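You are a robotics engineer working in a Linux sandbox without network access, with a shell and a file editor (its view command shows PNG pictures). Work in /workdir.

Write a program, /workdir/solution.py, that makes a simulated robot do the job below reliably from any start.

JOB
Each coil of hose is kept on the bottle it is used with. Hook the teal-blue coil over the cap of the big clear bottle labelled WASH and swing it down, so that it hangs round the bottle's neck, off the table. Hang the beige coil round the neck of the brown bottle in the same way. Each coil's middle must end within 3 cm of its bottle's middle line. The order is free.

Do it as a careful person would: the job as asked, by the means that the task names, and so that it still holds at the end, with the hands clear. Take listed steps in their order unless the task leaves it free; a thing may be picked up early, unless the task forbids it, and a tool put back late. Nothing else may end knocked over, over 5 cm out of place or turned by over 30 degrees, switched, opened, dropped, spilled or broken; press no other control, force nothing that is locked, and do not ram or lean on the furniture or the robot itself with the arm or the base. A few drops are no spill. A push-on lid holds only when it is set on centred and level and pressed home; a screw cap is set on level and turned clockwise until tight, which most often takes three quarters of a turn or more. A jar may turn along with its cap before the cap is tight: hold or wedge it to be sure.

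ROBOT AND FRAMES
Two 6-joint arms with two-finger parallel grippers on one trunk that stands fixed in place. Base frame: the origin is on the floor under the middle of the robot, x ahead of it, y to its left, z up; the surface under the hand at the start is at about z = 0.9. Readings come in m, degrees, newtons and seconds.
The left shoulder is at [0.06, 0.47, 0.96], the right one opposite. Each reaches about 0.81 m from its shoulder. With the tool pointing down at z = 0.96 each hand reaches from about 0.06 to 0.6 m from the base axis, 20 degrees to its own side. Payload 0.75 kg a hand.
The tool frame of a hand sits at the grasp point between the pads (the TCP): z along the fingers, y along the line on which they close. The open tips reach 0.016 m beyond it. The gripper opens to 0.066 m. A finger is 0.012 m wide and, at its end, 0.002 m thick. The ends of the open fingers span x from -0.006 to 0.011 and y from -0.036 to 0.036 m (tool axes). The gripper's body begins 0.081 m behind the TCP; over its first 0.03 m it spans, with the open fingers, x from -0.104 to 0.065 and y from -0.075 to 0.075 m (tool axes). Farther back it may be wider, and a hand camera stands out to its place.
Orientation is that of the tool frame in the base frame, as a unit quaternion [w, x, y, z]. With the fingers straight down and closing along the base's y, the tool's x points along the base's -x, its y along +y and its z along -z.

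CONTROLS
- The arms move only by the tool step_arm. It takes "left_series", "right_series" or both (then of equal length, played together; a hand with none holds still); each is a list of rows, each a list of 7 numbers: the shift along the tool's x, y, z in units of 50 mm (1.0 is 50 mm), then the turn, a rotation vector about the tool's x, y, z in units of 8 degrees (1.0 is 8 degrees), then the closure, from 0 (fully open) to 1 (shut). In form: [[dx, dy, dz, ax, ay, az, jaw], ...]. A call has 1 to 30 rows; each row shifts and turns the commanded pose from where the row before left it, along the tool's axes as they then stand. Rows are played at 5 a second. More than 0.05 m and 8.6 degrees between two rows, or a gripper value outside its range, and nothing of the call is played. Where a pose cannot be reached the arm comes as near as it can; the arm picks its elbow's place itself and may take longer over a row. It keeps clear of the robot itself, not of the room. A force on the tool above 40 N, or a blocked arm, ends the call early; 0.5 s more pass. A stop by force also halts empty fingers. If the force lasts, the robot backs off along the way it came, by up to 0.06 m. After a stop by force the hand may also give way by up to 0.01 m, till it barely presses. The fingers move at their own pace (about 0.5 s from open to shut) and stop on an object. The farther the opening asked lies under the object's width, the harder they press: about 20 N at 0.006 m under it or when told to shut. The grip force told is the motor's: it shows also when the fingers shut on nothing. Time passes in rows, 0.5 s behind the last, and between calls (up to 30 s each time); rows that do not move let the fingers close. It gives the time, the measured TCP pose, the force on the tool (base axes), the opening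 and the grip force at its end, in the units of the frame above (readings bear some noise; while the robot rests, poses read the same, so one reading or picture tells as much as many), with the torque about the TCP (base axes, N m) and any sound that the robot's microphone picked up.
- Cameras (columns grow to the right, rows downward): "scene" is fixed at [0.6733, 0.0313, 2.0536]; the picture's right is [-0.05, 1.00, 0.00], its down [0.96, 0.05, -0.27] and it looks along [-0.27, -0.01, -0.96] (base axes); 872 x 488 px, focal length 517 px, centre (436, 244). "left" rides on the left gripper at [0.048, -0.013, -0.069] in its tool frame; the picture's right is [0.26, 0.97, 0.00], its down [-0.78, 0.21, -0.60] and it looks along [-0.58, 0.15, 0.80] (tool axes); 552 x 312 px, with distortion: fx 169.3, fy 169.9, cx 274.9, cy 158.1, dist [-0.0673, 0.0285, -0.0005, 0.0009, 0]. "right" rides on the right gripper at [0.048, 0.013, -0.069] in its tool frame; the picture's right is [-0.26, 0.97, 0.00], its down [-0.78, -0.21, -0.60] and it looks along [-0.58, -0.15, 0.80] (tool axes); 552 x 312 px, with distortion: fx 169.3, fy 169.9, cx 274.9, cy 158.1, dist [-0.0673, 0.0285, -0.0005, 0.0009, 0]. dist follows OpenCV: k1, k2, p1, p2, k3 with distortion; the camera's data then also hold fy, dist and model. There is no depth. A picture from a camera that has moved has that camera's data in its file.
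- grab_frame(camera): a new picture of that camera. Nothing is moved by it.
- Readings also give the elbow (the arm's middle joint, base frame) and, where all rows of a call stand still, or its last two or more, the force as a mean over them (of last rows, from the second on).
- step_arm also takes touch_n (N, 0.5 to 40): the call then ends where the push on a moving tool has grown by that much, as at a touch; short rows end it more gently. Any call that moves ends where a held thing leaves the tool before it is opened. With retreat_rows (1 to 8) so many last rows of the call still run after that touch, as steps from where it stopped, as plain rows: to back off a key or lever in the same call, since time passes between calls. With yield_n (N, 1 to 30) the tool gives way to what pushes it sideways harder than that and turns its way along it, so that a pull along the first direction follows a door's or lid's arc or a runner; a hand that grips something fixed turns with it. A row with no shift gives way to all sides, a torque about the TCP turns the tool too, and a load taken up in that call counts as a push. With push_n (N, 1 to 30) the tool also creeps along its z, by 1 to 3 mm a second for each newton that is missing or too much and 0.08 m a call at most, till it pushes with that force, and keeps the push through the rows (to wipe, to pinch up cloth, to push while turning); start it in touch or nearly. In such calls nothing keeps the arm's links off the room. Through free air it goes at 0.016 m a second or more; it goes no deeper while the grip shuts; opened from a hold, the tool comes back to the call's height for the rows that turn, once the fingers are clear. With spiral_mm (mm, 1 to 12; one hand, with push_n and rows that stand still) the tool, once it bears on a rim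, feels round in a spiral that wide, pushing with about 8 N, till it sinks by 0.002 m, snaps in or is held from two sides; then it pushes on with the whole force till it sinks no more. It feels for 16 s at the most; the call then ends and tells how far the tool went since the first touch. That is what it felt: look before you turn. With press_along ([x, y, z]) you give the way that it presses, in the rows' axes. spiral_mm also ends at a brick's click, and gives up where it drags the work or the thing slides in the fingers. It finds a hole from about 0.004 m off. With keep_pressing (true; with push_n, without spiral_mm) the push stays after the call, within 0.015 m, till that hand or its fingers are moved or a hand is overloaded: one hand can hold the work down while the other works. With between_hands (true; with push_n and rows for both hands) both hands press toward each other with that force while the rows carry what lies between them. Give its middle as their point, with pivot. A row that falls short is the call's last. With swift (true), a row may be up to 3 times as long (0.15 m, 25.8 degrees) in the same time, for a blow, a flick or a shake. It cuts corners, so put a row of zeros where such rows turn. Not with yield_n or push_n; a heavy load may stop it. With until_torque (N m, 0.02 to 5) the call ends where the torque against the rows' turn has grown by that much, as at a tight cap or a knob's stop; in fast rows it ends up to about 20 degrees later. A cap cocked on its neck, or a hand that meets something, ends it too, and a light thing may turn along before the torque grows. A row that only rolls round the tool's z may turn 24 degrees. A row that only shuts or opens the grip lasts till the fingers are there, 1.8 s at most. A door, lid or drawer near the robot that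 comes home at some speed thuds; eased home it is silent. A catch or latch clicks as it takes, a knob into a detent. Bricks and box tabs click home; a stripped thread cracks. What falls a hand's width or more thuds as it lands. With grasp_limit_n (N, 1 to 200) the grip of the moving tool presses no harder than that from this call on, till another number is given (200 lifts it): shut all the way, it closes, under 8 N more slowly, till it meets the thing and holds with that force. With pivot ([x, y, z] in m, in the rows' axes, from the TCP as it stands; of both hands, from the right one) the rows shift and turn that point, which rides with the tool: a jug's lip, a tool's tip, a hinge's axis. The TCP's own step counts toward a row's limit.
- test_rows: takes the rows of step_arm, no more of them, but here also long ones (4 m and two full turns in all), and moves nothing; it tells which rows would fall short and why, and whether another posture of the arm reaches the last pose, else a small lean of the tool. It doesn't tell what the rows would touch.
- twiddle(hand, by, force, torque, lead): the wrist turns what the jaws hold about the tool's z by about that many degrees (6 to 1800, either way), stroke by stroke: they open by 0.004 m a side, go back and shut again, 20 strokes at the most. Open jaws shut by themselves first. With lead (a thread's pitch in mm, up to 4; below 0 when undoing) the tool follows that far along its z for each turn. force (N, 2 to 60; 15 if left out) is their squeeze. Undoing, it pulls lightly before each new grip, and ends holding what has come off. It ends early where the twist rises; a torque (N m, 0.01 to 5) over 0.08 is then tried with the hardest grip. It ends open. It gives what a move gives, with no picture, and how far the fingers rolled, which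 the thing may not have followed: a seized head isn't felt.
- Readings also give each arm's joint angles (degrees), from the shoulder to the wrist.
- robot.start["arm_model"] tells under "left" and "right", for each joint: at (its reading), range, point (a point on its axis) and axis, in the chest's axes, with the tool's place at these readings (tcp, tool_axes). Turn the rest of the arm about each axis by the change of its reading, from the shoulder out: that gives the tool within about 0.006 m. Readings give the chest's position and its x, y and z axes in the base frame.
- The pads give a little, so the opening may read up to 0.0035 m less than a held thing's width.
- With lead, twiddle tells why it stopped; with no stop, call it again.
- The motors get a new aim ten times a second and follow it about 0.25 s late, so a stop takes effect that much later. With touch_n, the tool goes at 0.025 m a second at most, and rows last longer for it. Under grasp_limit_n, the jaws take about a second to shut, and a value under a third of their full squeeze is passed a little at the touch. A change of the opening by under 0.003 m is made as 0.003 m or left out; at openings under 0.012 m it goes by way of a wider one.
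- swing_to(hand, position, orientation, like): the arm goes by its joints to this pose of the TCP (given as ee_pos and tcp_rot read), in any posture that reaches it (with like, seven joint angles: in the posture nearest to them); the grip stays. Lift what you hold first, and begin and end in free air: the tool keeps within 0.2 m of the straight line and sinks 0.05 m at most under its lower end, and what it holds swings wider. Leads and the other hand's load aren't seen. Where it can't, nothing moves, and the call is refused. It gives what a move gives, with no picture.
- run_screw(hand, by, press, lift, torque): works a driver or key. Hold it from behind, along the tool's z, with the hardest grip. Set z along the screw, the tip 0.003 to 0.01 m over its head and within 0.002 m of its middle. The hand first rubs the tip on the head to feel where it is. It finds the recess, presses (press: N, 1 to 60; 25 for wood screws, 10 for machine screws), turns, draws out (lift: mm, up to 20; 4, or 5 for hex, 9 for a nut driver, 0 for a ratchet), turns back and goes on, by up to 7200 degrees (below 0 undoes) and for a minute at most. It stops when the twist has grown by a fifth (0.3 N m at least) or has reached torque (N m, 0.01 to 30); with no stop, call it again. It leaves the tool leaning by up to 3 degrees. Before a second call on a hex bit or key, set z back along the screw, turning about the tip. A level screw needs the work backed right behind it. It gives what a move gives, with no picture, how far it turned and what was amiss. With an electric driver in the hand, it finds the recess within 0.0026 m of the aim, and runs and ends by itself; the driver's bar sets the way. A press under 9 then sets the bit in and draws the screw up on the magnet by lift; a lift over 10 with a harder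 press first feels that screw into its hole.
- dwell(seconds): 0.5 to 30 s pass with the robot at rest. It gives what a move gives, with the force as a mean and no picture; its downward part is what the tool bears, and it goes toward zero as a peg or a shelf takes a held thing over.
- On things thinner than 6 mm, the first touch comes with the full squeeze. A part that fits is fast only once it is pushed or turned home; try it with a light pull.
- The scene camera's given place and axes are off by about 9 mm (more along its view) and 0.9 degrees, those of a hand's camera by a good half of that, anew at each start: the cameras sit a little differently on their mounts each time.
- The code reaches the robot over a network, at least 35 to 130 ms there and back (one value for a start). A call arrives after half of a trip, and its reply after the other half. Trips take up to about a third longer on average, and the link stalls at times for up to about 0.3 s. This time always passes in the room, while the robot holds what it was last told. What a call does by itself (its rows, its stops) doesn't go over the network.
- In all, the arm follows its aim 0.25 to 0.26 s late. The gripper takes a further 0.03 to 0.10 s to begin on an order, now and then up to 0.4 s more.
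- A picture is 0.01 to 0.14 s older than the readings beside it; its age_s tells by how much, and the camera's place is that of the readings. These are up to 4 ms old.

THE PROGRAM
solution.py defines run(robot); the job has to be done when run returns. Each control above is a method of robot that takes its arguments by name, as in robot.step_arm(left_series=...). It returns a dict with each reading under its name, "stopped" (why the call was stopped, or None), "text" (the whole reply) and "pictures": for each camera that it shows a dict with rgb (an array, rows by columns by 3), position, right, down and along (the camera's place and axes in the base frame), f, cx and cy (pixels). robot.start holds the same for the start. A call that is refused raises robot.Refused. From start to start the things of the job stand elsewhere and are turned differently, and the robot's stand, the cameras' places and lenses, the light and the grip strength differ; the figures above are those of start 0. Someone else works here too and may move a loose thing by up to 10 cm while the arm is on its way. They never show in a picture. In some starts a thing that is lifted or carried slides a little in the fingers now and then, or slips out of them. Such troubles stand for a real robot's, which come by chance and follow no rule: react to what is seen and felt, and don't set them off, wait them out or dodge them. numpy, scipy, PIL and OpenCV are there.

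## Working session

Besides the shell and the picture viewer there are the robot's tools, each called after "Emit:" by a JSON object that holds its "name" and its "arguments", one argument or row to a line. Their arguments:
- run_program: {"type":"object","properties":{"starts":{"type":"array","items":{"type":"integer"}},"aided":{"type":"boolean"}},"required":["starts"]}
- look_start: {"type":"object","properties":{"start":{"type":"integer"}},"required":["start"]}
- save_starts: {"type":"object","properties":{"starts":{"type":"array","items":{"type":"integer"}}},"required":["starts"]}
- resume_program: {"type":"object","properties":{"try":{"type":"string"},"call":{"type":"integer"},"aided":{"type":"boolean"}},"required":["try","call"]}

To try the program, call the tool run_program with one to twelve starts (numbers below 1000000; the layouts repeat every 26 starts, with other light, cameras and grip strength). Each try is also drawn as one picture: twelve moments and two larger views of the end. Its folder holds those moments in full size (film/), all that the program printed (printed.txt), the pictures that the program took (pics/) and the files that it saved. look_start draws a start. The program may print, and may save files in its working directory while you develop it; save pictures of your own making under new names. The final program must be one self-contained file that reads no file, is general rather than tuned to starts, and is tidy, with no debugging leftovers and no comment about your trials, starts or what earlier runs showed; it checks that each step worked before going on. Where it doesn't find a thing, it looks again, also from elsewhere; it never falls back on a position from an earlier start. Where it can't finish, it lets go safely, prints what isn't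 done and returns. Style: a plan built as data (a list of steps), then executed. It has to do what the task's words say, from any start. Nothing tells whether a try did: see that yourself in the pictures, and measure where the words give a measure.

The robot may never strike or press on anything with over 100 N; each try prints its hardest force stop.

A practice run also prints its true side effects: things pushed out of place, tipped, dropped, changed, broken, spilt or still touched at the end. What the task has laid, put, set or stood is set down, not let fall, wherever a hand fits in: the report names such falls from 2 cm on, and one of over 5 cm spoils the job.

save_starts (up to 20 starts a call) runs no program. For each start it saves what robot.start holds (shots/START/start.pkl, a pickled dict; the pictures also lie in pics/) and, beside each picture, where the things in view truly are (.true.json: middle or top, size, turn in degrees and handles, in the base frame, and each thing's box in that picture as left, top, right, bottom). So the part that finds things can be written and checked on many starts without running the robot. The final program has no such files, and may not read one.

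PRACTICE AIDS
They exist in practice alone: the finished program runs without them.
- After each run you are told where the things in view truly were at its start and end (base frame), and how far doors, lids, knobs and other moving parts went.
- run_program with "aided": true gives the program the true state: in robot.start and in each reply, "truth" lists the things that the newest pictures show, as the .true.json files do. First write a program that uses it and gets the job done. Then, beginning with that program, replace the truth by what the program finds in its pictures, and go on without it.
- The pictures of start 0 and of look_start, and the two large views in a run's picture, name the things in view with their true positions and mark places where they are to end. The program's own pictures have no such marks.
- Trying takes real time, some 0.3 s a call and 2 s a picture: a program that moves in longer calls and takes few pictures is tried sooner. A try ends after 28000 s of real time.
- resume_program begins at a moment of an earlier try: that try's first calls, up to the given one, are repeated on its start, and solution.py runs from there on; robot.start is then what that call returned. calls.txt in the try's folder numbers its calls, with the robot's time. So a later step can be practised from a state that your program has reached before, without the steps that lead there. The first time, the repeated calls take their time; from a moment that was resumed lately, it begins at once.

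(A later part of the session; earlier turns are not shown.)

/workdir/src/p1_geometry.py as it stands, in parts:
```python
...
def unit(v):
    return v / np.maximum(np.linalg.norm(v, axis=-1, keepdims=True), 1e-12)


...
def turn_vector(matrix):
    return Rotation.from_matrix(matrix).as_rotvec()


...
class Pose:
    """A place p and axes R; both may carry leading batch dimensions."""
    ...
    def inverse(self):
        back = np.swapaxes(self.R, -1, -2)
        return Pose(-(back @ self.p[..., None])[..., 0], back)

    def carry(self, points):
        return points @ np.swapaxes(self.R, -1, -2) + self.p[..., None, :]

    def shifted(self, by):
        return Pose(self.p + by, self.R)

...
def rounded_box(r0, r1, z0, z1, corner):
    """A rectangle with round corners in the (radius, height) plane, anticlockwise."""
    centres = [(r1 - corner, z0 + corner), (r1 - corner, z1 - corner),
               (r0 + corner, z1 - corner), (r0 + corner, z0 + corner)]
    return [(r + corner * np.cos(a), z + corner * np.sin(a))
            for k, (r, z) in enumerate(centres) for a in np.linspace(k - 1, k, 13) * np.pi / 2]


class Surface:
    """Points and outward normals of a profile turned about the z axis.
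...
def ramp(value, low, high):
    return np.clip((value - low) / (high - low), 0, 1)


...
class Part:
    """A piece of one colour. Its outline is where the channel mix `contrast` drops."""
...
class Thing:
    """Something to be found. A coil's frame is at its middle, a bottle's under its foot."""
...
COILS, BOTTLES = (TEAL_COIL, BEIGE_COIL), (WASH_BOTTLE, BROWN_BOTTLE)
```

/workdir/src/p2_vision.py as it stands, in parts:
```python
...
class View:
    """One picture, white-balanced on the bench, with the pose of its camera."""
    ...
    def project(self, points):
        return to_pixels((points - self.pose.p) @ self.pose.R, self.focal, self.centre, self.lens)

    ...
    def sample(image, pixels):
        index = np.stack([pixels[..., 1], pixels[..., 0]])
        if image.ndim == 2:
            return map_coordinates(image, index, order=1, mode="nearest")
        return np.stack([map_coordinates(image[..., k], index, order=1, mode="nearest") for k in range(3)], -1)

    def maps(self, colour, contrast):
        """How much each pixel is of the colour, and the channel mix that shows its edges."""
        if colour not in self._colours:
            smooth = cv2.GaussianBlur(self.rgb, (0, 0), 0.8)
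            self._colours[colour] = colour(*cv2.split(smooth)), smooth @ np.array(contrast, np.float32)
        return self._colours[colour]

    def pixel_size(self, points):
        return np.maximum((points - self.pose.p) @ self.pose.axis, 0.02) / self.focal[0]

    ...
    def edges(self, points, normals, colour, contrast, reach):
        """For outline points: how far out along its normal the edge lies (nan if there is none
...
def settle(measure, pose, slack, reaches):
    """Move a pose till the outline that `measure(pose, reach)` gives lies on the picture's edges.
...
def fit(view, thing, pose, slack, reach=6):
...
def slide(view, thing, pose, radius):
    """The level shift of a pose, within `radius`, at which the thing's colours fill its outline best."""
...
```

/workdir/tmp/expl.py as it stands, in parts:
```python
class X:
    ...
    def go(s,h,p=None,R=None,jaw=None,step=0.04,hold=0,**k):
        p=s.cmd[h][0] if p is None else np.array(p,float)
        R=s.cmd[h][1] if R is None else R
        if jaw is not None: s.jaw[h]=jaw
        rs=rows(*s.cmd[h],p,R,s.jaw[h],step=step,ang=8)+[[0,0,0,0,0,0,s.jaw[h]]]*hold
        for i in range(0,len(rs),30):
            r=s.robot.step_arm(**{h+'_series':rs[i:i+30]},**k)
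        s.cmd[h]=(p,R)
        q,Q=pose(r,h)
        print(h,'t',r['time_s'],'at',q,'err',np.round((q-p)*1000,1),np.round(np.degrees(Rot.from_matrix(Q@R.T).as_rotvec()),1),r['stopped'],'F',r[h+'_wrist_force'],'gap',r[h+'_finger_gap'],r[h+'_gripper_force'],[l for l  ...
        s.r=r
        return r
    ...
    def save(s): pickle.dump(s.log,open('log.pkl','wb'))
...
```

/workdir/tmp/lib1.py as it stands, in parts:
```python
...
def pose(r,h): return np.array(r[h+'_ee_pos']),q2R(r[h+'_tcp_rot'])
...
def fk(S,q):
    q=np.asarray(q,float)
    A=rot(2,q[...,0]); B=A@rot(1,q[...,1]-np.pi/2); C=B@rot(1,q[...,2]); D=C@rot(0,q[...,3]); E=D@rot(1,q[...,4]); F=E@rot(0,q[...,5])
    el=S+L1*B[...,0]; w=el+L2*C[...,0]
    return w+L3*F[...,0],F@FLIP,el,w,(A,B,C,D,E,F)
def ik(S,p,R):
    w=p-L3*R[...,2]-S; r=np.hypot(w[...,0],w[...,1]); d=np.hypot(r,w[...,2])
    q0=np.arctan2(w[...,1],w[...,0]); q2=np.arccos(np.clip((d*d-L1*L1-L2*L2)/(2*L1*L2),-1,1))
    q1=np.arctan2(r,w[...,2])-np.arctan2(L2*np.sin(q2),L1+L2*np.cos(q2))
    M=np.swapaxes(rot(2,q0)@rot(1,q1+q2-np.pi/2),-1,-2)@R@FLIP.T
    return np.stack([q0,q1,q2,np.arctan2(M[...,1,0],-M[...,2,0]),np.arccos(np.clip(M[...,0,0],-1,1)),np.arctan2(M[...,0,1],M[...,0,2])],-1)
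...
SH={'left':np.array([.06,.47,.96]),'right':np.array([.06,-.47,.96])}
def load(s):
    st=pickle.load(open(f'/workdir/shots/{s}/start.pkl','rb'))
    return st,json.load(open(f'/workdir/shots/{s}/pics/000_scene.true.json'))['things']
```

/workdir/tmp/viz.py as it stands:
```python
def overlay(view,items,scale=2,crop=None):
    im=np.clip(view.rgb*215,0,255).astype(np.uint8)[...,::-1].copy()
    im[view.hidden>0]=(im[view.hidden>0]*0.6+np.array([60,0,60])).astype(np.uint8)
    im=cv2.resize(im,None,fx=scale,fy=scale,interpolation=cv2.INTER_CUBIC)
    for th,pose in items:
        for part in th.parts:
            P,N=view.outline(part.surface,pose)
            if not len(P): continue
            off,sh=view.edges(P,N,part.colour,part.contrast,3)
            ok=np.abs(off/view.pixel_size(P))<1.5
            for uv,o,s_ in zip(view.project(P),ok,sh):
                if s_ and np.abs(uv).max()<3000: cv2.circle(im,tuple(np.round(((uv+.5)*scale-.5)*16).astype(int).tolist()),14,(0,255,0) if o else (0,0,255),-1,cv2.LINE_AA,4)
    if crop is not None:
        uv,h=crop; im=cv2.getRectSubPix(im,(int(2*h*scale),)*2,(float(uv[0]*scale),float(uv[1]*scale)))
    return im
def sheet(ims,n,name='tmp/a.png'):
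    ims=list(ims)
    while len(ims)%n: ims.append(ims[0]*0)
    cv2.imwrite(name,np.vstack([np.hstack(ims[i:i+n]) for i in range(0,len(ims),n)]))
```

View /workdir/tmp/a.png

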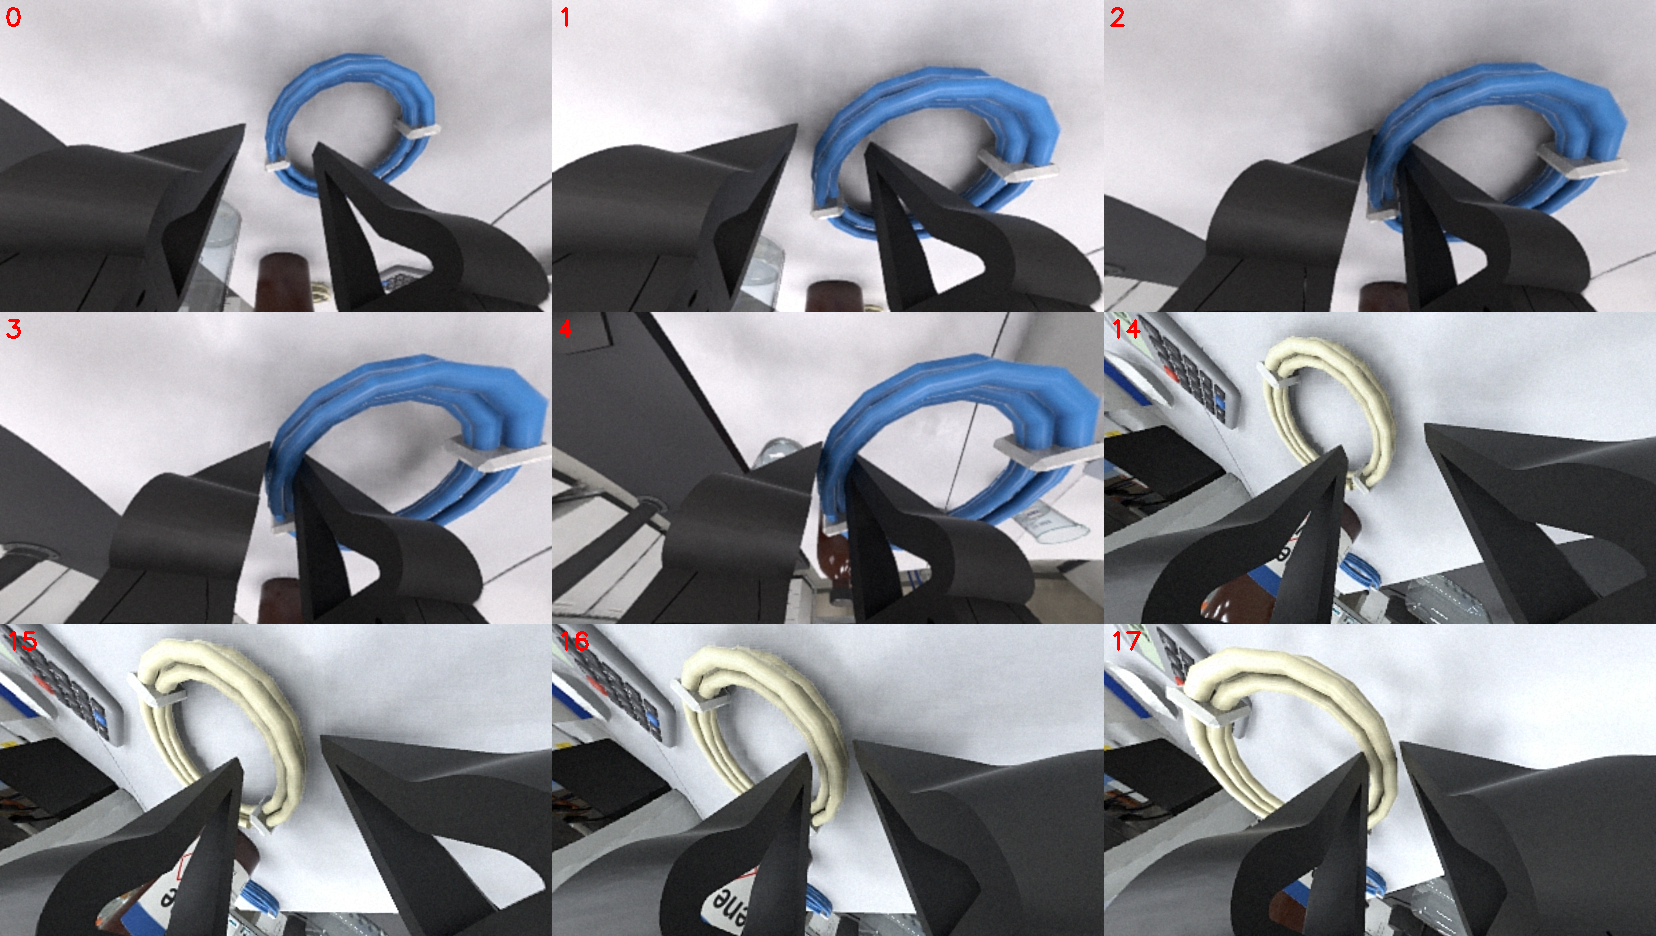

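```bash
cd /workdir && cat > tmp/t.py <<'E'
exec(open('tmp/lib1.py').read()); exec(open('src/p1_geometry.py').read()+open('src/p2_vision.py').read()); exec(open('tmp/viz.py').read())
L=pickle.load(open('runs/006_start5/log.pkl','rb'))
def mk(R,hw,hh,r,col,con):
    def dist(local):
        across=np.abs(np.hypot(local[...,0],local[...,1])-R)-hw+r
        along=np.abs(local[...,2])-hh+r
        return np.hypot(np.maximum(across,0),np.maximum(along,0))-r
    sec=rounded_box(R-hw,R+hw,-hh,hh,r)
    return Thing('c',(Part(Surface(sec+sec[:1],dist),col,con),),0.913,0)
cases=[]
for i in (0,1,14,15):
    e=L[i]; cs=[t for t in e['truth'] if 'coil' in t['name']]
    c=max(cs,key=lambda t:t['centre'][1]*(1 if i<14 else -1))
    cases.append((View(e['pic']),i<14,Pose(np.array(c['centre']))))
import itertools
res=[]
for R,hw,hh in itertools.product((.052,.053,.054),(.007,.008,.009),(.007,.008,.009,.0105)):
    ths=[mk(R,hw,hh,.0045,is_teal,(-1,0,1)),mk(R,hw,hh,.0045,is_beige,(1,1,-2))]
    o=[]
    for v,b,p in cases:
        s=fit(v,ths[0 if b else 1],p,[.01,.01,.01,.05,.05,.001],10)
        o.append(s)
    res.append((np.mean([s.support for s in o]),R,hw,hh,[round(s.support,2) for s in o],[np.round((s.pose.p-c[2].p)*1000,1).tolist() for s,c in zip(o,cases)]))
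for r in sorted(res,reverse=True)[:10]: print(r)
_,R,hw,hh=max(res)[:4]
ths=[mk(R,hw,hh,.0045,is_teal,(-1,0,1)),mk(R,hw,hh,.0045,is_beige,(1,1,-2))]
sheet([overlay(v,[(ths[0 if b else 1],fit(v,ths[0 if b else 1],p,[.01,.01,.01,.05,.05,.001],10).pose)],1.7) for v,b,p in cases],2)
E
python tmp/t.py
```

```text
(np.float64(0.6994886815114423), 0.053, 0.007, 0.008, [np.float64(0.74), np.float64(0.59), np.float64(0.79), np.float64(0.68)], [[-0.1, -4.8, 6.6], [-1.3, -5.5, 4.2], [-3.6, -10.6, 12.4], [-3.4, -10.5, 11.1]])
(np.float64(0.6982823508164431), 0.052, 0.007, 0.008, [np.float64(0.74), np.float64(0.59), np.float64(0.81), np.float64(0.66)], [[-0.6, -3.4, 8.4], [-1.7, -4.2, 5.2], [-4.7, -12.1, 13.6], [-4.3, -11.4, 11.7]])
(np.float64(0.6941993106909685), 0.054, 0.008, 0.007, [np.float64(0.75), np.float64(0.57), np.float64(0.79), np.float64(0.67)], [[1.0, -6.6, 3.6], [-0.1, -7.4, 2.5], [-1.8, -8.3, 10.4], [-1.9, -8.3, 9.5]])
(np.float64(0.6891325656642557), 0.054, 0.007, 0.008, [np.float64(0.71), np.float64(0.59), np.float64(0.8), np.float64(0.66)], [[0.2, -6.2, 4.9], [-0.8, -6.9, 3.2], [-2.4, -9.0, 11.2], [-2.5, -9.0, 10.2]])
(np.float64(0.6874001305885273), 0.053, 0.008, 0.007, [np.float64(0.73), np.float64(0.53), np.float64(0.79), np.float64(0.7)], [[0.5, -5.3, 5.4], [-0.5, -5.9, 3.6], [-2.9, -9.8, 11.6], [-2.7, -9.1, 10.0]])
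(np.float64(0.6683851642162943), 0.052, 0.008, 0.007, [np.float64(0.71), np.float64(0.5), np.float64(0.77), np.float64(0.7)], [[-0.0, -3.9, 7.0], [-0.9, -4.4, 4.6], [-4.1, -11.4, 12.9], [-3.7, -10.3, 10.8]])
(np.float64(0.66677196938067), 0.052, 0.007, 0.007, [np.float64(0.74), np.float64(0.54), np.float64(0.77), np.float64(0.62)], [[-0.8, -3.3, 9.1], [-1.9, -4.2, 5.8], [-5.0, -12.5, 14.4], [-4.6, -11.9, 12.4]])
(np.float64(0.6663580667209924), 0.054, 0.007, 0.009, [np.float64(0.67), np.float64(0.58), np.float64(0.78), np.float64(0.63)], [[0.4, -6.3, 3.9], [-0.5, -7.1, 2.3], [-1.5, -8.4, 10.1], [-2.1, -8.3, 9.7]])
(np.float64(0.6522412700163169), 0.053, 0.007, 0.009, [np.float64(0.66), np.float64(0.56), np.float64(0.78), np.float64(0.61)], [[-0.0, -4.9, 5.5], [-0.9, -5.9, 3.3], [-2.6, -9.8, 11.2], [-2.9, -9.5, 10.5]])
(np.float64(0.6503342140519403), 0.054, 0.008, 0.008, [np.float64(0.66), np.float64(0.51), np.float64(0.78), np.float64(0.65)], [[1.1, -6.9, 2.6], [0.0, -7.9, 1.6], [-1.0, -7.5, 9.2], [-1.3, -7.1, 8.5]])
```

View /workdir/tmp/a.png

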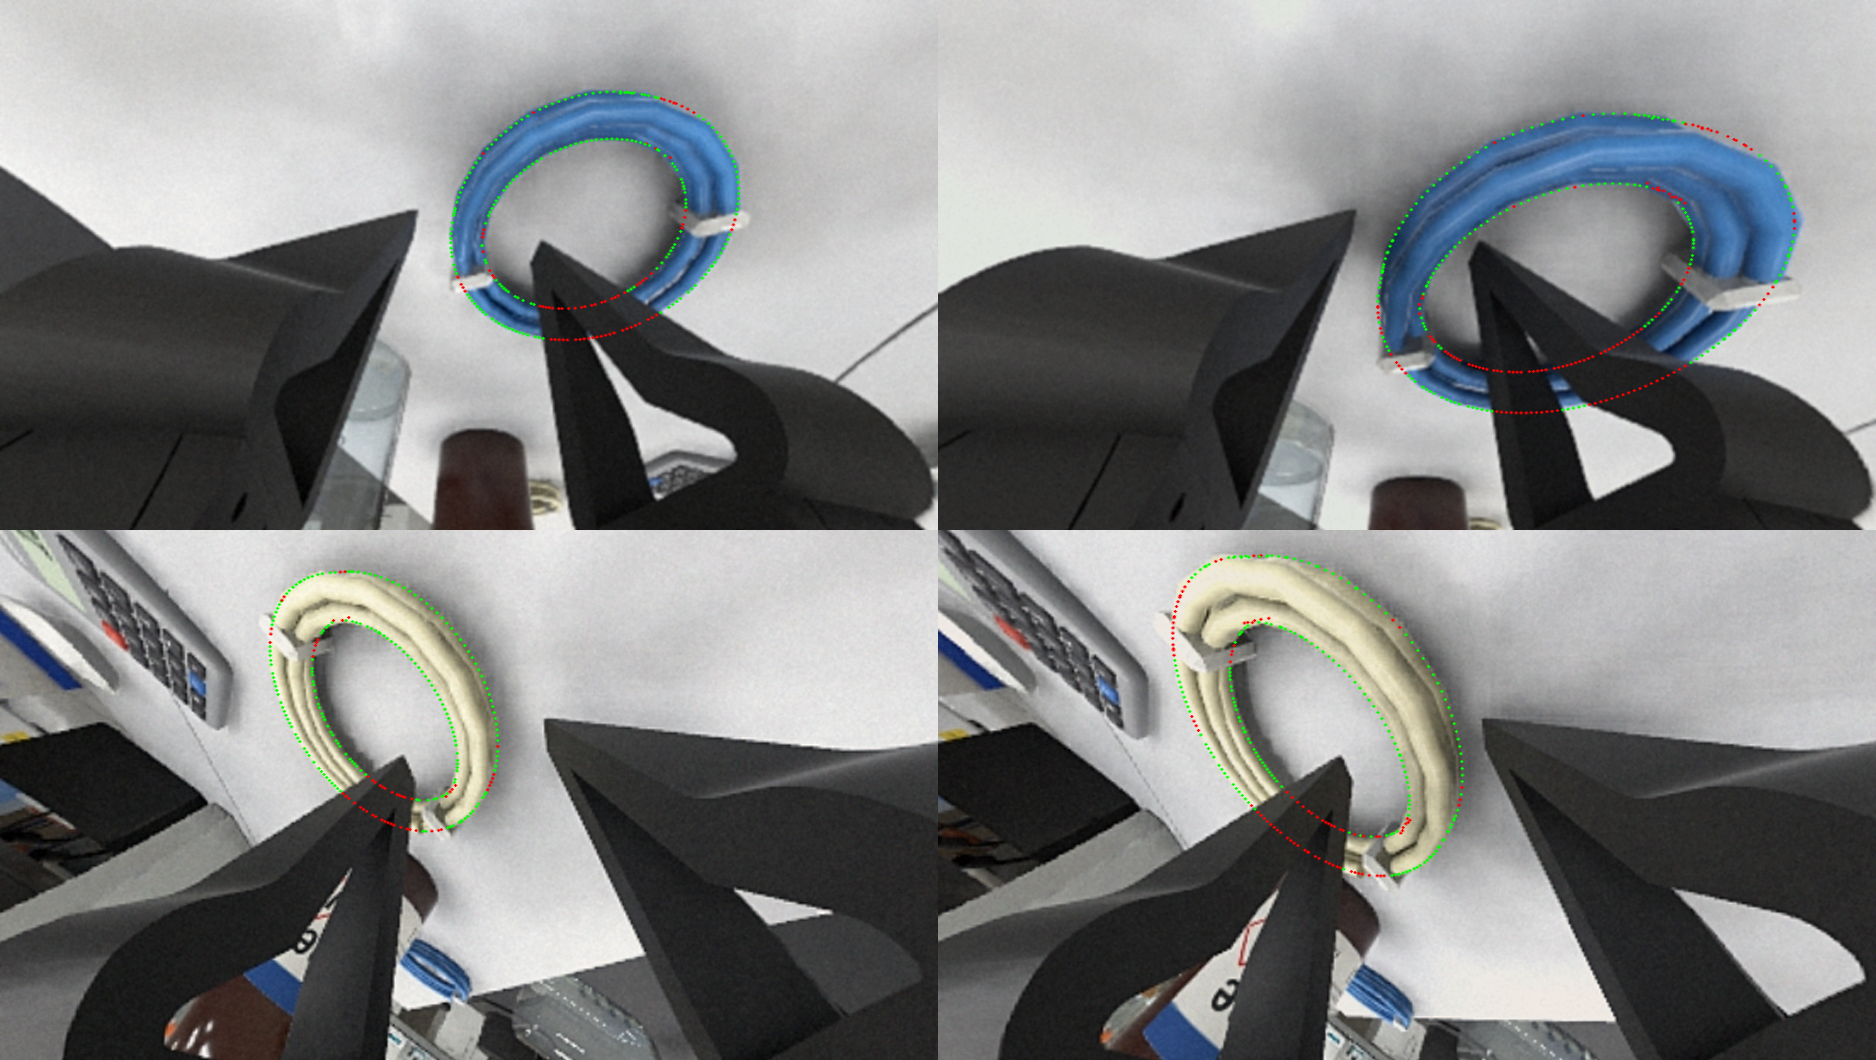

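```bash
cd /workdir && sed -i 's/^COIL_RADIUS, COIL_HALF_WIDTH, COIL_HALF_HEIGHT, HOSE_RADIUS = .*/COIL_RADIUS, COIL_HALF_WIDTH, COIL_HALF_HEIGHT, HOSE_RADIUS = 0.054, 0.0075, 0.008, 0.0045/' src/p1_geometry.py && cat > tmp/t.py <<'E'
exec(open('tmp/lib1.py').read()); exec(open('src/p1_geometry.py').read()+open('src/p2_vision.py').read()); exec(open('tmp/viz.py').read())
out=[]
for s in range(40):
    st,T=load(s); v=View(st['pictures']['scene'])
    cs=sorted([t for t in T if 'coil' in t['name']],key=lambda t:-t['centre'][1])
    row=[]
    for th,c in zip(COILS,cs):
        p=Pose(np.array(c['centre'])); q=slide(v,th,p,0.05)
        a=fit(v,th,q,[.01,.01,.0001,.001,.001,.001])
        b=fit(v,th,a.pose,[.05,.05,.2,.001,.001,.001],3)
        row+= [b.pose.p[2]-p.p[2],b.support]
    out.append(row)
out=np.array(out); print(np.round(out[:,[0,2]].T*1000)); print(out.mean(0),np.median(out,0),out.std(0),out.min(0))
print(v.pose.p)
E
python tmp/t.py
```

```text
[[ 24.  19.  -5.  26.  19.   6.  19.  13.  18.  24.  34.  23.   3.  46.
   21.  17.  20.  16.  31.  18.   8.  15.  38.  19.  45.  54.  -8.  32.
   -1.  11.  19.  34.  12.  21.  33.  28.   8.  32.  31.  26.]
 [ 15.   6.  23.  40.  17.  18.  27.  22.  17.  15.  36.  31.  36.  44.
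   44.  19.   2.  10.  20.  38.  14.  25.  26.  25.  30.  36. -18.  31.
   18.  29.  28.  43.  19.  24.  18.  15.  13.  20.  39.  35.]]
[0.02116858 0.9438977  0.02371737 0.95509503] [0.0197881  0.94736614 0.02374552 0.95759241] [0.01309371 0.01983764 0.01235046 0.01374885] [-0.00766713  0.85384615 -0.01799149  0.92248062]
[ 0.06   -0.0235  2.0113]
```

```bash
cd /workdir && sed -i 's/^COIL_RADIUS, COIL_HALF_WIDTH, COIL_HALF_HEIGHT, HOSE_RADIUS = .*/COIL_RADIUS, COIL_HALF_WIDTH, COIL_HALF_HEIGHT, HOSE_RADIUS = 0.055, 0.0075, 0.008, 0.0045/' src/p1_geometry.py && cat > tmp/t.py <<'E'
exec(open('tmp/lib1.py').read()); exec(open('src/p1_geometry.py').read()+open('src/p2_vision.py').read()); exec(open('tmp/viz.py').read())
ims=[]
for s in (0,1,2,3,4,6):
    st,T=load(s)
    for h in('left','right'):
        v=View(st['pictures'][h]); im=st['pictures'][h]['rgb'][...,::-1].copy()
        tool_=Pose(*pose(st,h))
        for sg in(-1,1):
            P=np.array([[.006,sg*.035,.016],[.006,sg*.033,.016],[-.006,sg*.033,.016],[-.006,sg*.035,.016]])
            for uv in v.project(tool_.carry(P)): cv2.circle(im,tuple(np.round(uv).astype(int).tolist()),1,(0,0,255),-1)
        ims.append(im)
        if s==0: print((tool_.inverse()@v.pose))
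sheet(ims,3)
E
python tmp/t.py
```

```text
Pose(p=array([ 0.04816738, -0.01335816, -0.07074379]), R=array([[ 2.57146014e-01, -7.74456236e-01, -5.78008189e-01],
       [ 9.66372244e-01,  2.06562827e-01,  1.53155099e-01],
       [ 7.83084382e-04, -5.97954294e-01,  8.01529818e-01]]))
Pose(p=array([ 0.04762215,  0.0137    , -0.07021553]), R=array([[-0.25471997, -0.77504618, -0.57829159],
       [ 0.96701393, -0.20498205, -0.15121645],
       [-0.00133966, -0.59773387,  0.80169347]]))
```

View /workdir/tmp/a.png

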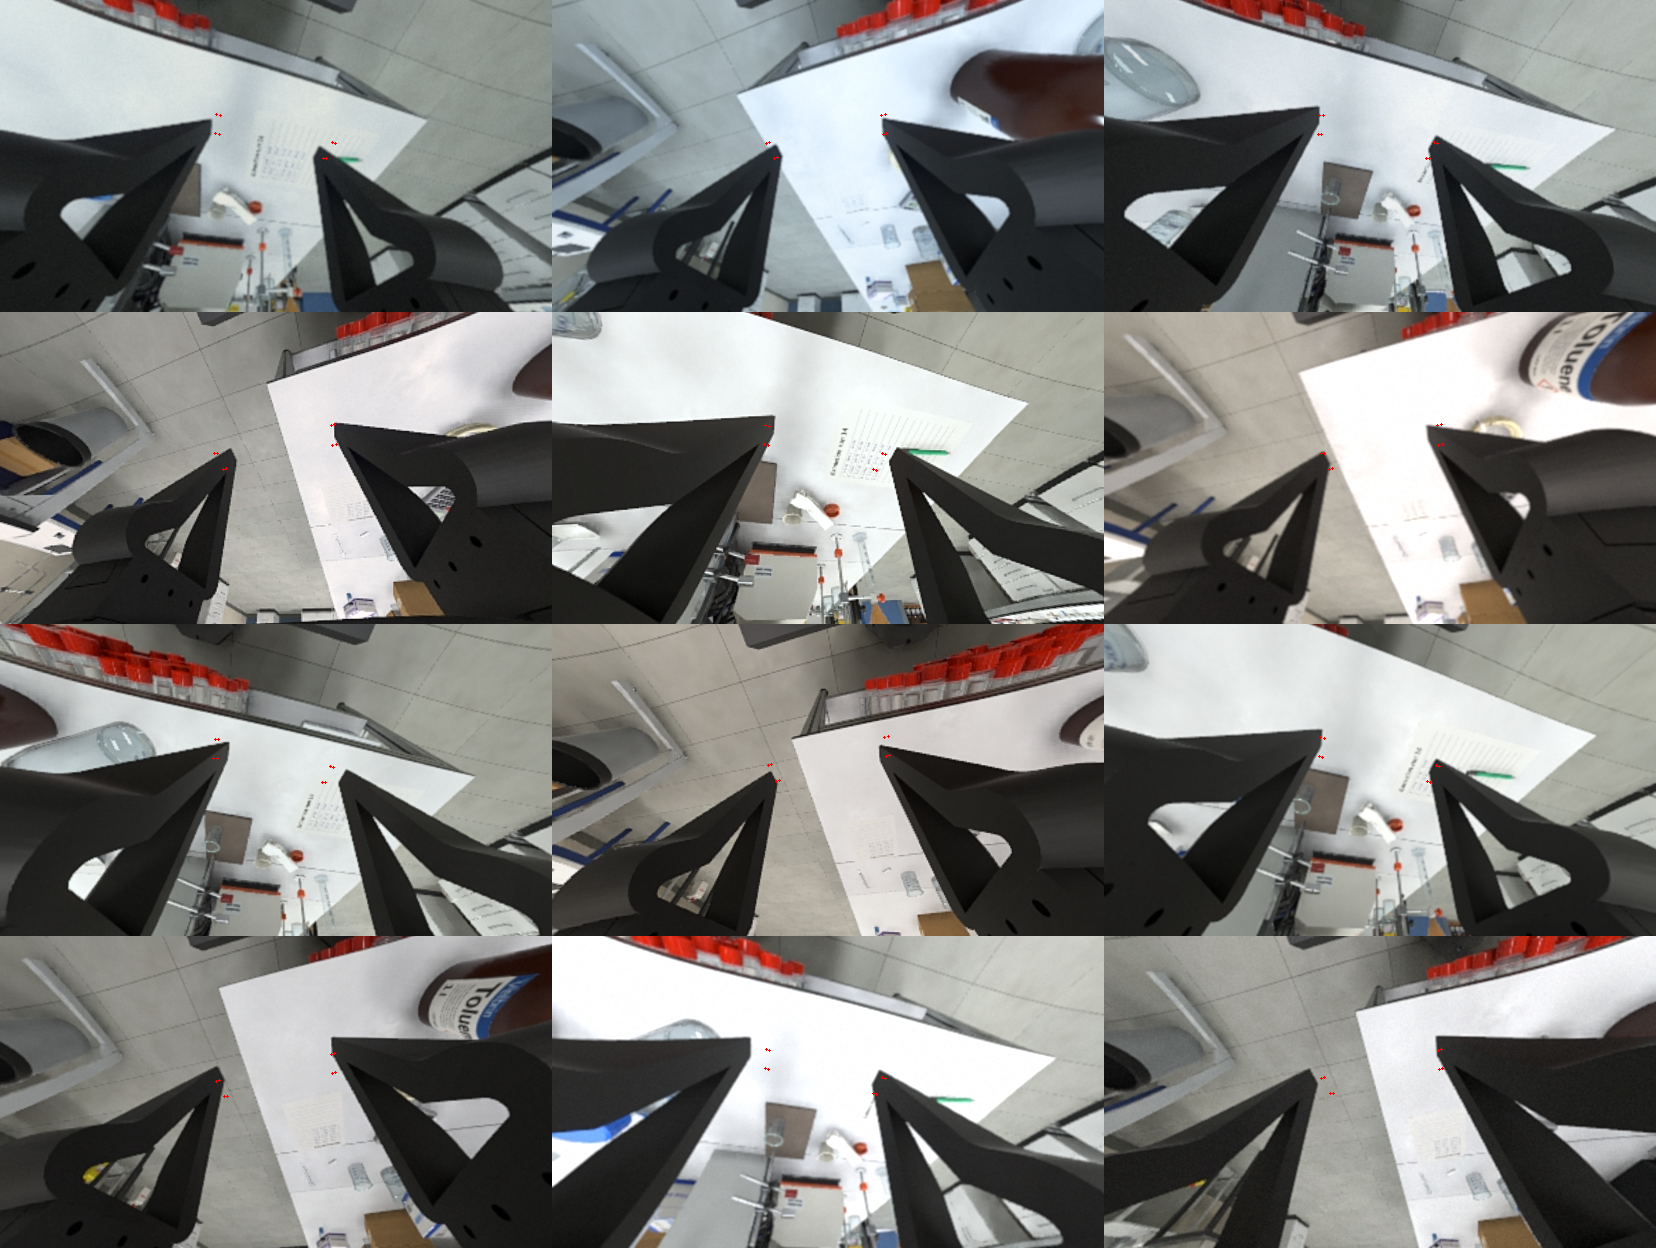

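```bash
cd /workdir && cat > tmp/fing.py <<'E'
exec(open('tmp/lib1.py').read()); exec(open('src/p1_geometry.py').read()+open('src/p2_vision.py').read()); exec(open('tmp/viz.py').read())
from scipy.optimize import least_squares
import scipy.sparse as sp
def is_dark(r,g,b): return ramp(r+g+b,1.35,0.95)
def lines(m):
    out=[]
    for k,sg in enumerate((-1,1)):
        A,B,a,b=m[k*10:k*10+3],m[k*10+3:k*10+6],m[k*10+6:k*10+8],m[k*10+8:k*10+10]
        out+= [(A,A+np.r_[a,-1]*0.028),(A,B),(B,B+np.r_[b,-1]*0.04)]
    return out
def pts(m):
    P=[];D=[];I=[];C=[]
    for i,(a,b) in enumerate(lines(m)):
        t=np.linspace(.06,1,20) if i%3!=1 else np.linspace(.25,.75,6)
        P.append(a+t[:,None]*(b-a)); D.append(np.tile(unit(b-a),(len(t),1))); I+= [i]*len(t); C.append(np.tile([0,(-1,1)[i//3]*.037,-0.004],(len(t),1)))
    return np.vstack(P),np.vstack(D),np.array(I),np.vstack(C)
def outl(v,T,m):
    P,D,I,C=pts(m); P=T.carry(P); D=D@T.R.T; C=T.carry(C)
    N=unit(np.cross(D,P-v.pose.p)); N*=np.sign(np.sum(N*(P-C),1))[:,None]
    return P,N,I
def cal(v,T,m):
    P,N,I=outl(v,T,m)
    g=np.array(list(product(np.linspace(-.014,.014,11),repeat=3)))
    like,_=v.maps(is_dark,(-1/3,)*3)
    sc=(v.sample(like,v.project(P-.0025*N+g[:,None]))-v.sample(like,v.project(P+.0025*N+g[:,None]))).mean(1)-0.02*np.sum((g/.01)**2,1)
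    T1=T.shifted(g[np.argmax(sc)])
    def me(at,w):
        P,N,I=outl(v,at,m); return (P,N,v.pixel_size(P),*v.edges(P,N,is_dark,(-1/3,)*3,w))
    return settle(me,T1,[.01]*3+[.01]*3,(10,10,6,4,3,3))
m0=np.array([.006,-.035,.016,-.006,-.033,.016,.31,-.42,-.31,-.05, .006,.035,.016,-.006,.033,.016,.31,.42,-.31,.05])
V=[]
for s in range(40):
    st,_=load(s)
    for h in('left','right'): V.append((View(st['pictures'][h]),Pose(*pose(st,h)),st[h+'_finger_gap']))
m=m0.copy()
for it in range(4):
    data=[];sup=[];X=[]
    for v,T,_ in V:
        s=cal(v,T,m); P,N,I=outl(v,s.pose,m); off,sh=v.edges(P,N,is_dark,(-1/3,)*3,8 if it<2 else 3)
        ok=~np.isnan(off); sup.append(s.support)
        cam=T.inverse()@v.pose
        data.append((cam,unit((P[ok]+off[ok,None]*N[ok]-v.pose.p)@v.pose.R),I[ok]))
        c2=s.pose.inverse()@v.pose; X.append(np.r_[c2.p-cam.p,turn_vector(c2.R@cam.R.T)])
    print(it,np.round(np.percentile(sup,[0,10,50]),2))
    def res(x):
        mm=x[:20]; Ls=lines(mm); A=np.array([l[0] for l in Ls]); B=np.array([l[1] for l in Ls]); o=[]
        Rs=Rotation.from_rotvec(x[20:].reshape(-1,6)[:,3:]).as_matrix()
        for k,(cam,rays,I) in enumerate(data):
            d=x[20+6*k:26+6*k]; c=cam.p+d[:3]; n=unit(np.cross(A-c,B-c))
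            e=np.sum((rays@(Rs[k]@cam.R).T)*n[I],1)*170
            o+= [np.sign(e)*np.sqrt(np.log1p((e/.7)**2))*.7,d[:3]/.004,d[3:]/.006]
        o.append((mm-m0)/np.tile([.003,.001,.0005,.003,.0005,.0005,.3,.3,.3,.3],2))
        return np.concatenate(o)
    S=sp.lil_matrix((sum(len(d[1])+6 for d in data)+20,20+6*len(data)),dtype=int); S[:,:20]=1; r=0
    for k,d in enumerate(data): S[r:r+len(d[1])+6,20+6*k:26+6*k]=1; r+=len(d[1])+6
    so=least_squares(res,np.r_[m,np.ravel(X)],jac_sparsity=S,x_scale=np.r_[np.tile([.001]*6+[.05]*4,2),np.tile([.003]*3+[.005]*3,len(data))],max_nfev=40)
    m=so.x[:20]; X=so.x[20:].reshape(-1,6)
    print(np.round(m.reshape(2,10),4).tolist(),so.cost)
    for k in(0,1): print(' mean',np.round(X[k::2].mean(0)*1000,1),'sd',np.round(X[k::2].std(0)*1000,1))
np.save('tmp/fm.npy',m)
ims=[]
for k in np.argsort(sup)[[0,1,2,3,40,79]]:
    v,T,_=V[k]; s=cal(v,T,m); im=overlay(v,[],1.5); P,N,I=outl(v,s.pose,m)
    for uv in v.project(P): cv2.circle(im,tuple(np.round(((uv+.5)*1.5-.5)*16).astype(int).tolist()),14,(0,0,255),-1,cv2.LINE_AA,4)
    ims.append(im)
sheet(ims,2)
print([np.round((T.inverse()@v.pose).p*1000,1).tolist() for v,T,_ in V[:16:2]])
E
time python tmp/fing.py
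```

```text
0 [0.52 0.59 0.63]
[[0.0084, -0.0334, 0.0164, -0.0024, -0.0333, 0.0155, 0.1885, -0.4712, -0.3437, -0.087], [0.0084, 0.0333, 0.0162, -0.0023, 0.033, 0.0155, 0.2014, 0.4369, -0.3424, 0.0919]] 393.5255665931956
 mean [-0.4  0.4  1.   1.   0.  -2.4] sd [4.8 3.9 4.5 2.4 1.8 3.2]
 mean [-0.1  0.2 -0.3 -1.1 -0.1  2.4] sd [4.2 3.1 5.2 2.6 1.4 3.4]
1 [0.92 0.98 1.  ]
[[0.0082, -0.0333, 0.0165, -0.0015, -0.0329, 0.0157, 0.1953, -0.451, -0.344, -0.0875], [0.0082, 0.033, 0.0163, -0.0015, 0.0326, 0.0155, 0.206, 0.4285, -0.3424, 0.0922]] 295.0640467989303
 mean [-0.5  0.5  0.6  1.   0.  -2.4] sd [4.7 3.8 4.4 2.9 1.9 3.3]
 mean [-0.1  0.1 -0.7 -1.1 -0.1  2.4] sd [4.2 3.  5.1 3.4 1.5 3.6]
2 [0.9  0.98 1.  ]
[[0.0082, -0.0333, 0.0164, -0.0015, -0.0329, 0.0157, 0.1952, -0.4518, -0.3431, -0.0869], [0.0082, 0.033, 0.0163, -0.0015, 0.0326, 0.0155, 0.2056, 0.4312, -0.3418, 0.0919]] 284.4229176358011
 mean [-0.5  0.5  0.6  1.   0.1 -2.5] sd [4.7 3.8 4.4 2.9 1.9 3.4]
 mean [-0.1  0.1 -0.7 -1.1 -0.1  2.4] sd [4.2 3.  5.1 3.4 1.4 3.6]
3 [0.9  0.98 1.  ]
[[0.0082, -0.0333, 0.0164, -0.0015, -0.0329, 0.0157, 0.1952, -0.4519, -0.3432, -0.087], [0.0082, 0.033, 0.0163, -0.0015, 0.0326, 0.0155, 0.2056, 0.4308, -0.3417, 0.0918]] 284.94308695156127
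 mean [-0.5  0.5  0.6  1.   0.1 -2.5] sd [4.7 3.8 4.4 2.9 1.9 3.3]
 mean [-0.1  0.1 -0.7 -1.1 -0.1  2.4] sd [4.2 3.  5.1 3.4 1.4 3.6]
[[48.2, -13.4, -70.7], [48.6, -12.7, -70.8], [47.6, -11.6, -70.3], [48.2, -12.2, -70.5], [47.5, -13.3, -70.5], [48.5, -12.5, -70.8], [47.7, -11.9, -70.5], [47.6, -12.2, -69.9]]
real	0m22.133s
user	0m18.660s
sys	0m1.850s
```

View /workdir/tmp/a.png

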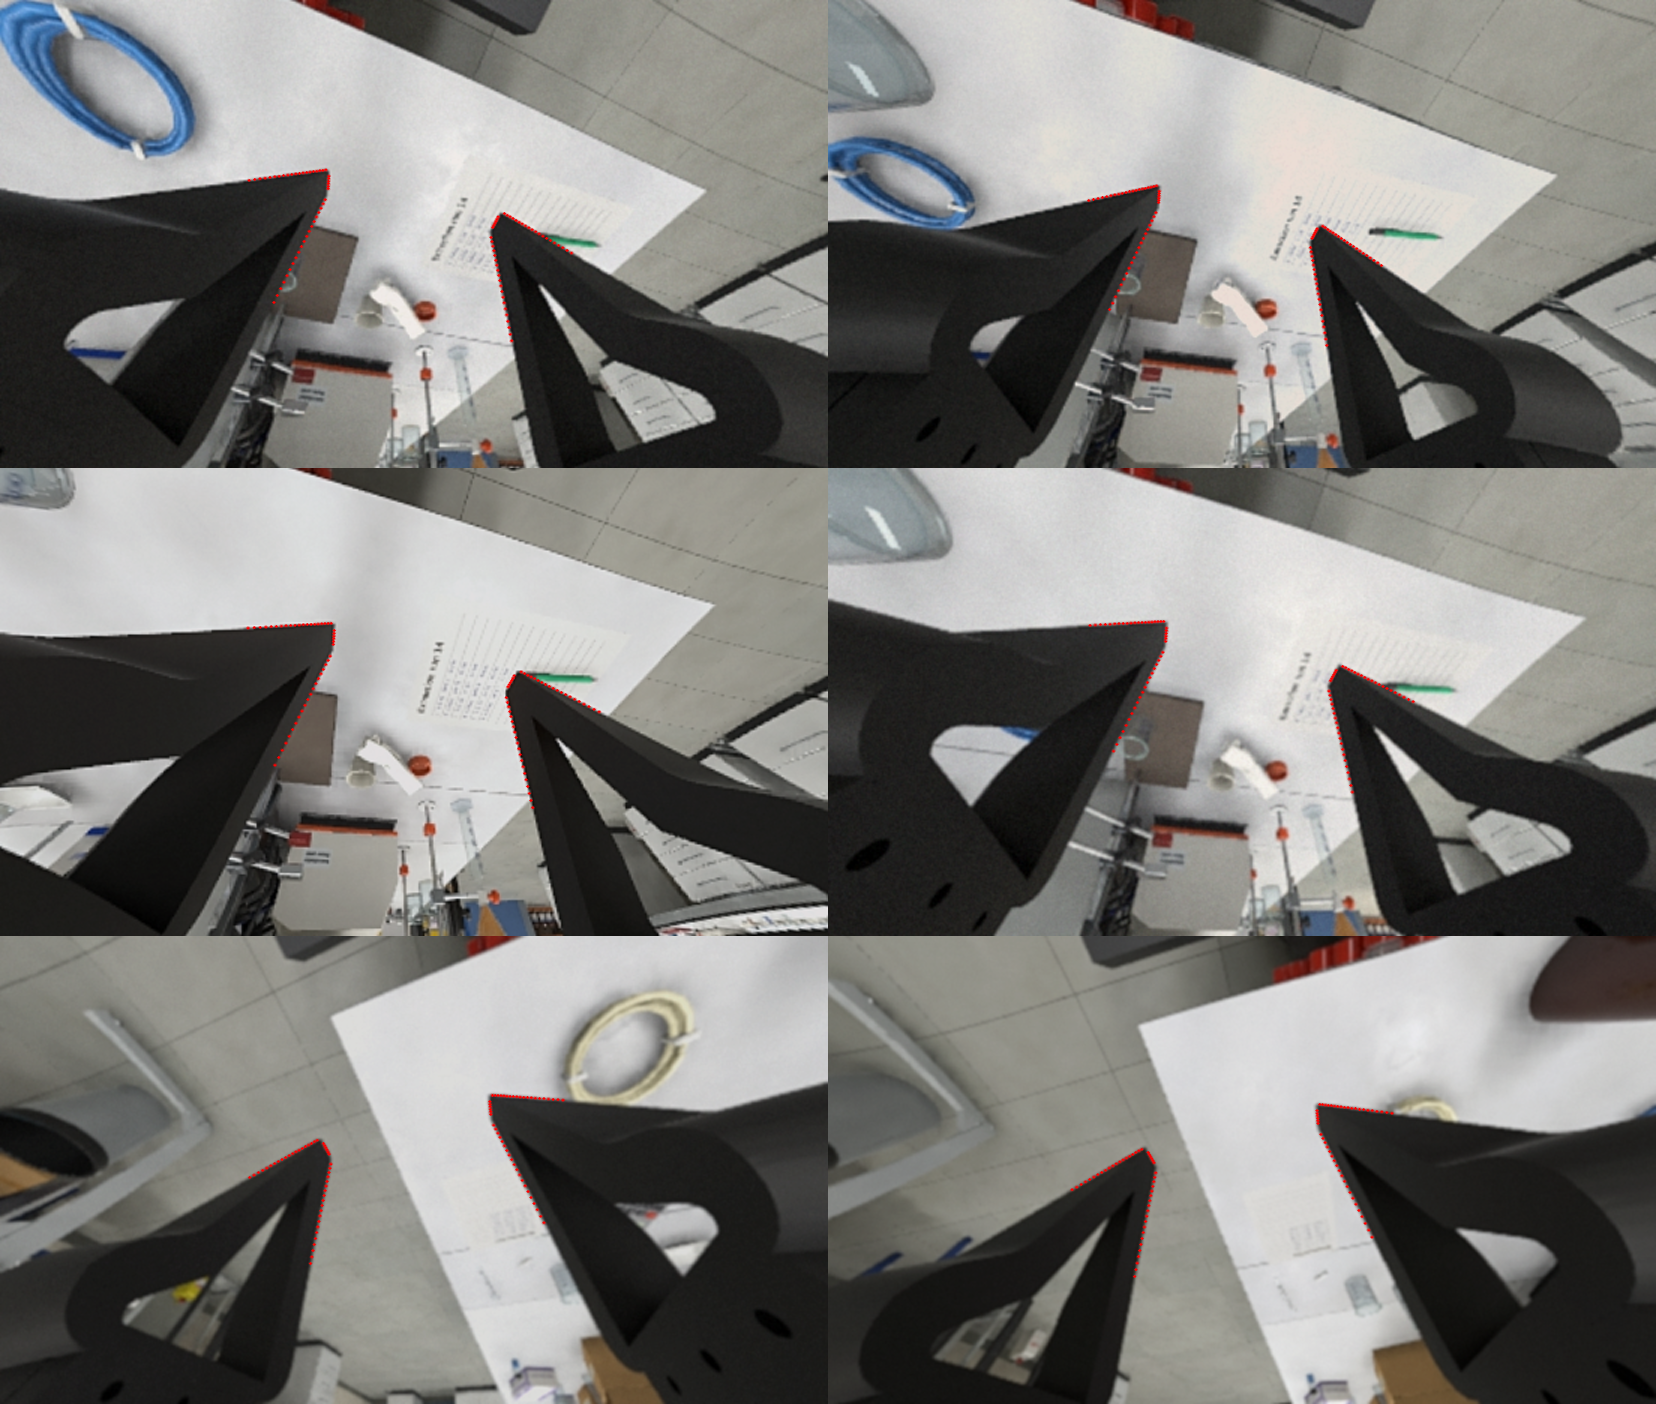

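```bash
cd /workdir && cat > tmp/t.py <<'E'
exec(open('tmp/lib1.py').read())
st,T=load(0)
print(st.keys()); print(st['text'][:1800]); import pprint; print(st['arm_model']['left'])
for s in range(26):
    st,T=load(s)
    o=[]
    for h in('left','right'):
        q=np.radians(np.array(st[h+'_joint angles'])+[0,11.2,-11.25,0,0,0]); p,R=pose(st,h)
        o.append(np.round((p-fk(np.zeros(3),q)[0]-SH[h])*1000,1).tolist()); 
    print(s,st['chest position'],o,np.round(np.degrees(ik(SH[h],p,R)-q),1),np.round(st['pictures']['scene']['position'],2),[ (t['name'][:5],t['centre'][:2]) for t in T if t['name'] in('tied hose coil','media bottle','reagent bottle')])
E
python tmp/t.py; sed -n 1,60p runs/007_start11/printed.txt | cut -c1-260
```

```text
dict_keys(['stopped', 'text', 'time_s', 'left_ee_pos', 'left_tcp_rot', 'left_wrist_force', 'left_ft_torque', 'left_finger_gap', 'left_gripper_force', 'left_joint angles', 'left_elbow', 'right_ee_pos', 'right_tcp_rot', 'right_wrist_force', 'right_ft_torque', 'right_finger_gap', 'right_gripper_force', 'right_joint angles', 'right_elbow', 'chest position', 'chest axes', 'pictures', 'arm_model'])
time_s: 0.0
left_ee_pos: [0.3, 0.47, 1.1579]
left_tcp_rot: [-0.004, 0.0, 1.0, 0.001]
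left_wrist_force: [-0.9, -1.1, -1.3]
left_ft_torque: [-0.03, -0.06, 0.04]
left_finger_gap: 0.066
left_gripper_force: 0.0
left_joint angles: [0.1, -19.3, 0.0, 90.9, -0.1, 108.9, 0.1]
left_elbow: [0.017, 0.47, 1.2628]
right_ee_pos: [0.3006, -0.4696, 1.1583]
right_tcp_rot: [-0.003, 0.0, 1.0, 0.0]
right_wrist_force: [0.5, 0.0, 0.0]
right_ft_torque: [0.01, 0.02, -0.03]
right_finger_gap: 0.066
right_gripper_force: 0.0
right_joint angles: [0.1, -19.3, 0.0, 90.7, 0.0, 108.9, 0.0]
right_elbow: [0.017, -0.47, 1.2629]
chest position: [0.0, -0.0001, 0.96]
chest axes: [[1.0, 0.0, 0.0], [0.0, 1.0, 0.0], [0.0, 0.0, 1.0]]
{'at': [0.1, -19.28, 0.0, 90.85, -0.09, 108.93, 0.07], 'range': [[-175.0, 175.0], [-104.0, 70.0], [0.0, 0.0], [2.0, 178.0], [-175.0, 175.0], [-105.0, 126.0], [-175.0, 175.0]], 'point': [[0.06, 0.47, -0.048], [0.06, 0.47, 0.0], [0.06, 0.47, 0.0], [0.0172, 0.4701, 0.3028], [0.2069, 0.4697, 0.366], [0.3018, 0.4696, 0.3976], [0.3009, 0.4697, 0.2929]], 'axis': [[0.0, 0.0, -1.0], [0.0018, 1.0, 0.0], [0.0, 0.0, 0.0], [0.0018, 1.0, 0.0], [-0.9487, 0.0017, -0.316], [0.0013, 1.0, 0.0015], [0.0088, -0.0015, 1.0]], 'slides': [False, False, False, False, False, False, False], 'tcp': [0.3001, 0.4699, 0.1979], 'tool_axes': [[-1.0, -0.0007, 0.008], [-0.0007, 1.0, 0.0015], [-0.008, 0.0015, -1.0]]}
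51 None ["right hand out of reach, approached as far as the arm can: row 3 (row 3: the arm can't take that pose from this posture; short by 0.019 m and 3.0 degrees)"]Traceback (most recent call last):
  File "/workdir/tmp/t.py", line 8, in <module>
    q=np.radians(np.array(st[h+'_joint angles'])+[0,11.2,-11.25,0,0,0]); p,R=pose(st,h)
                 ~~~~~~~~~~~~~~~~~~~~~~~~~~~~~~~^~~~~~~~~~~~~~~~~~~~~~
ValueError: operands could not be broadcast together with shapes (7,) (6,) 
```

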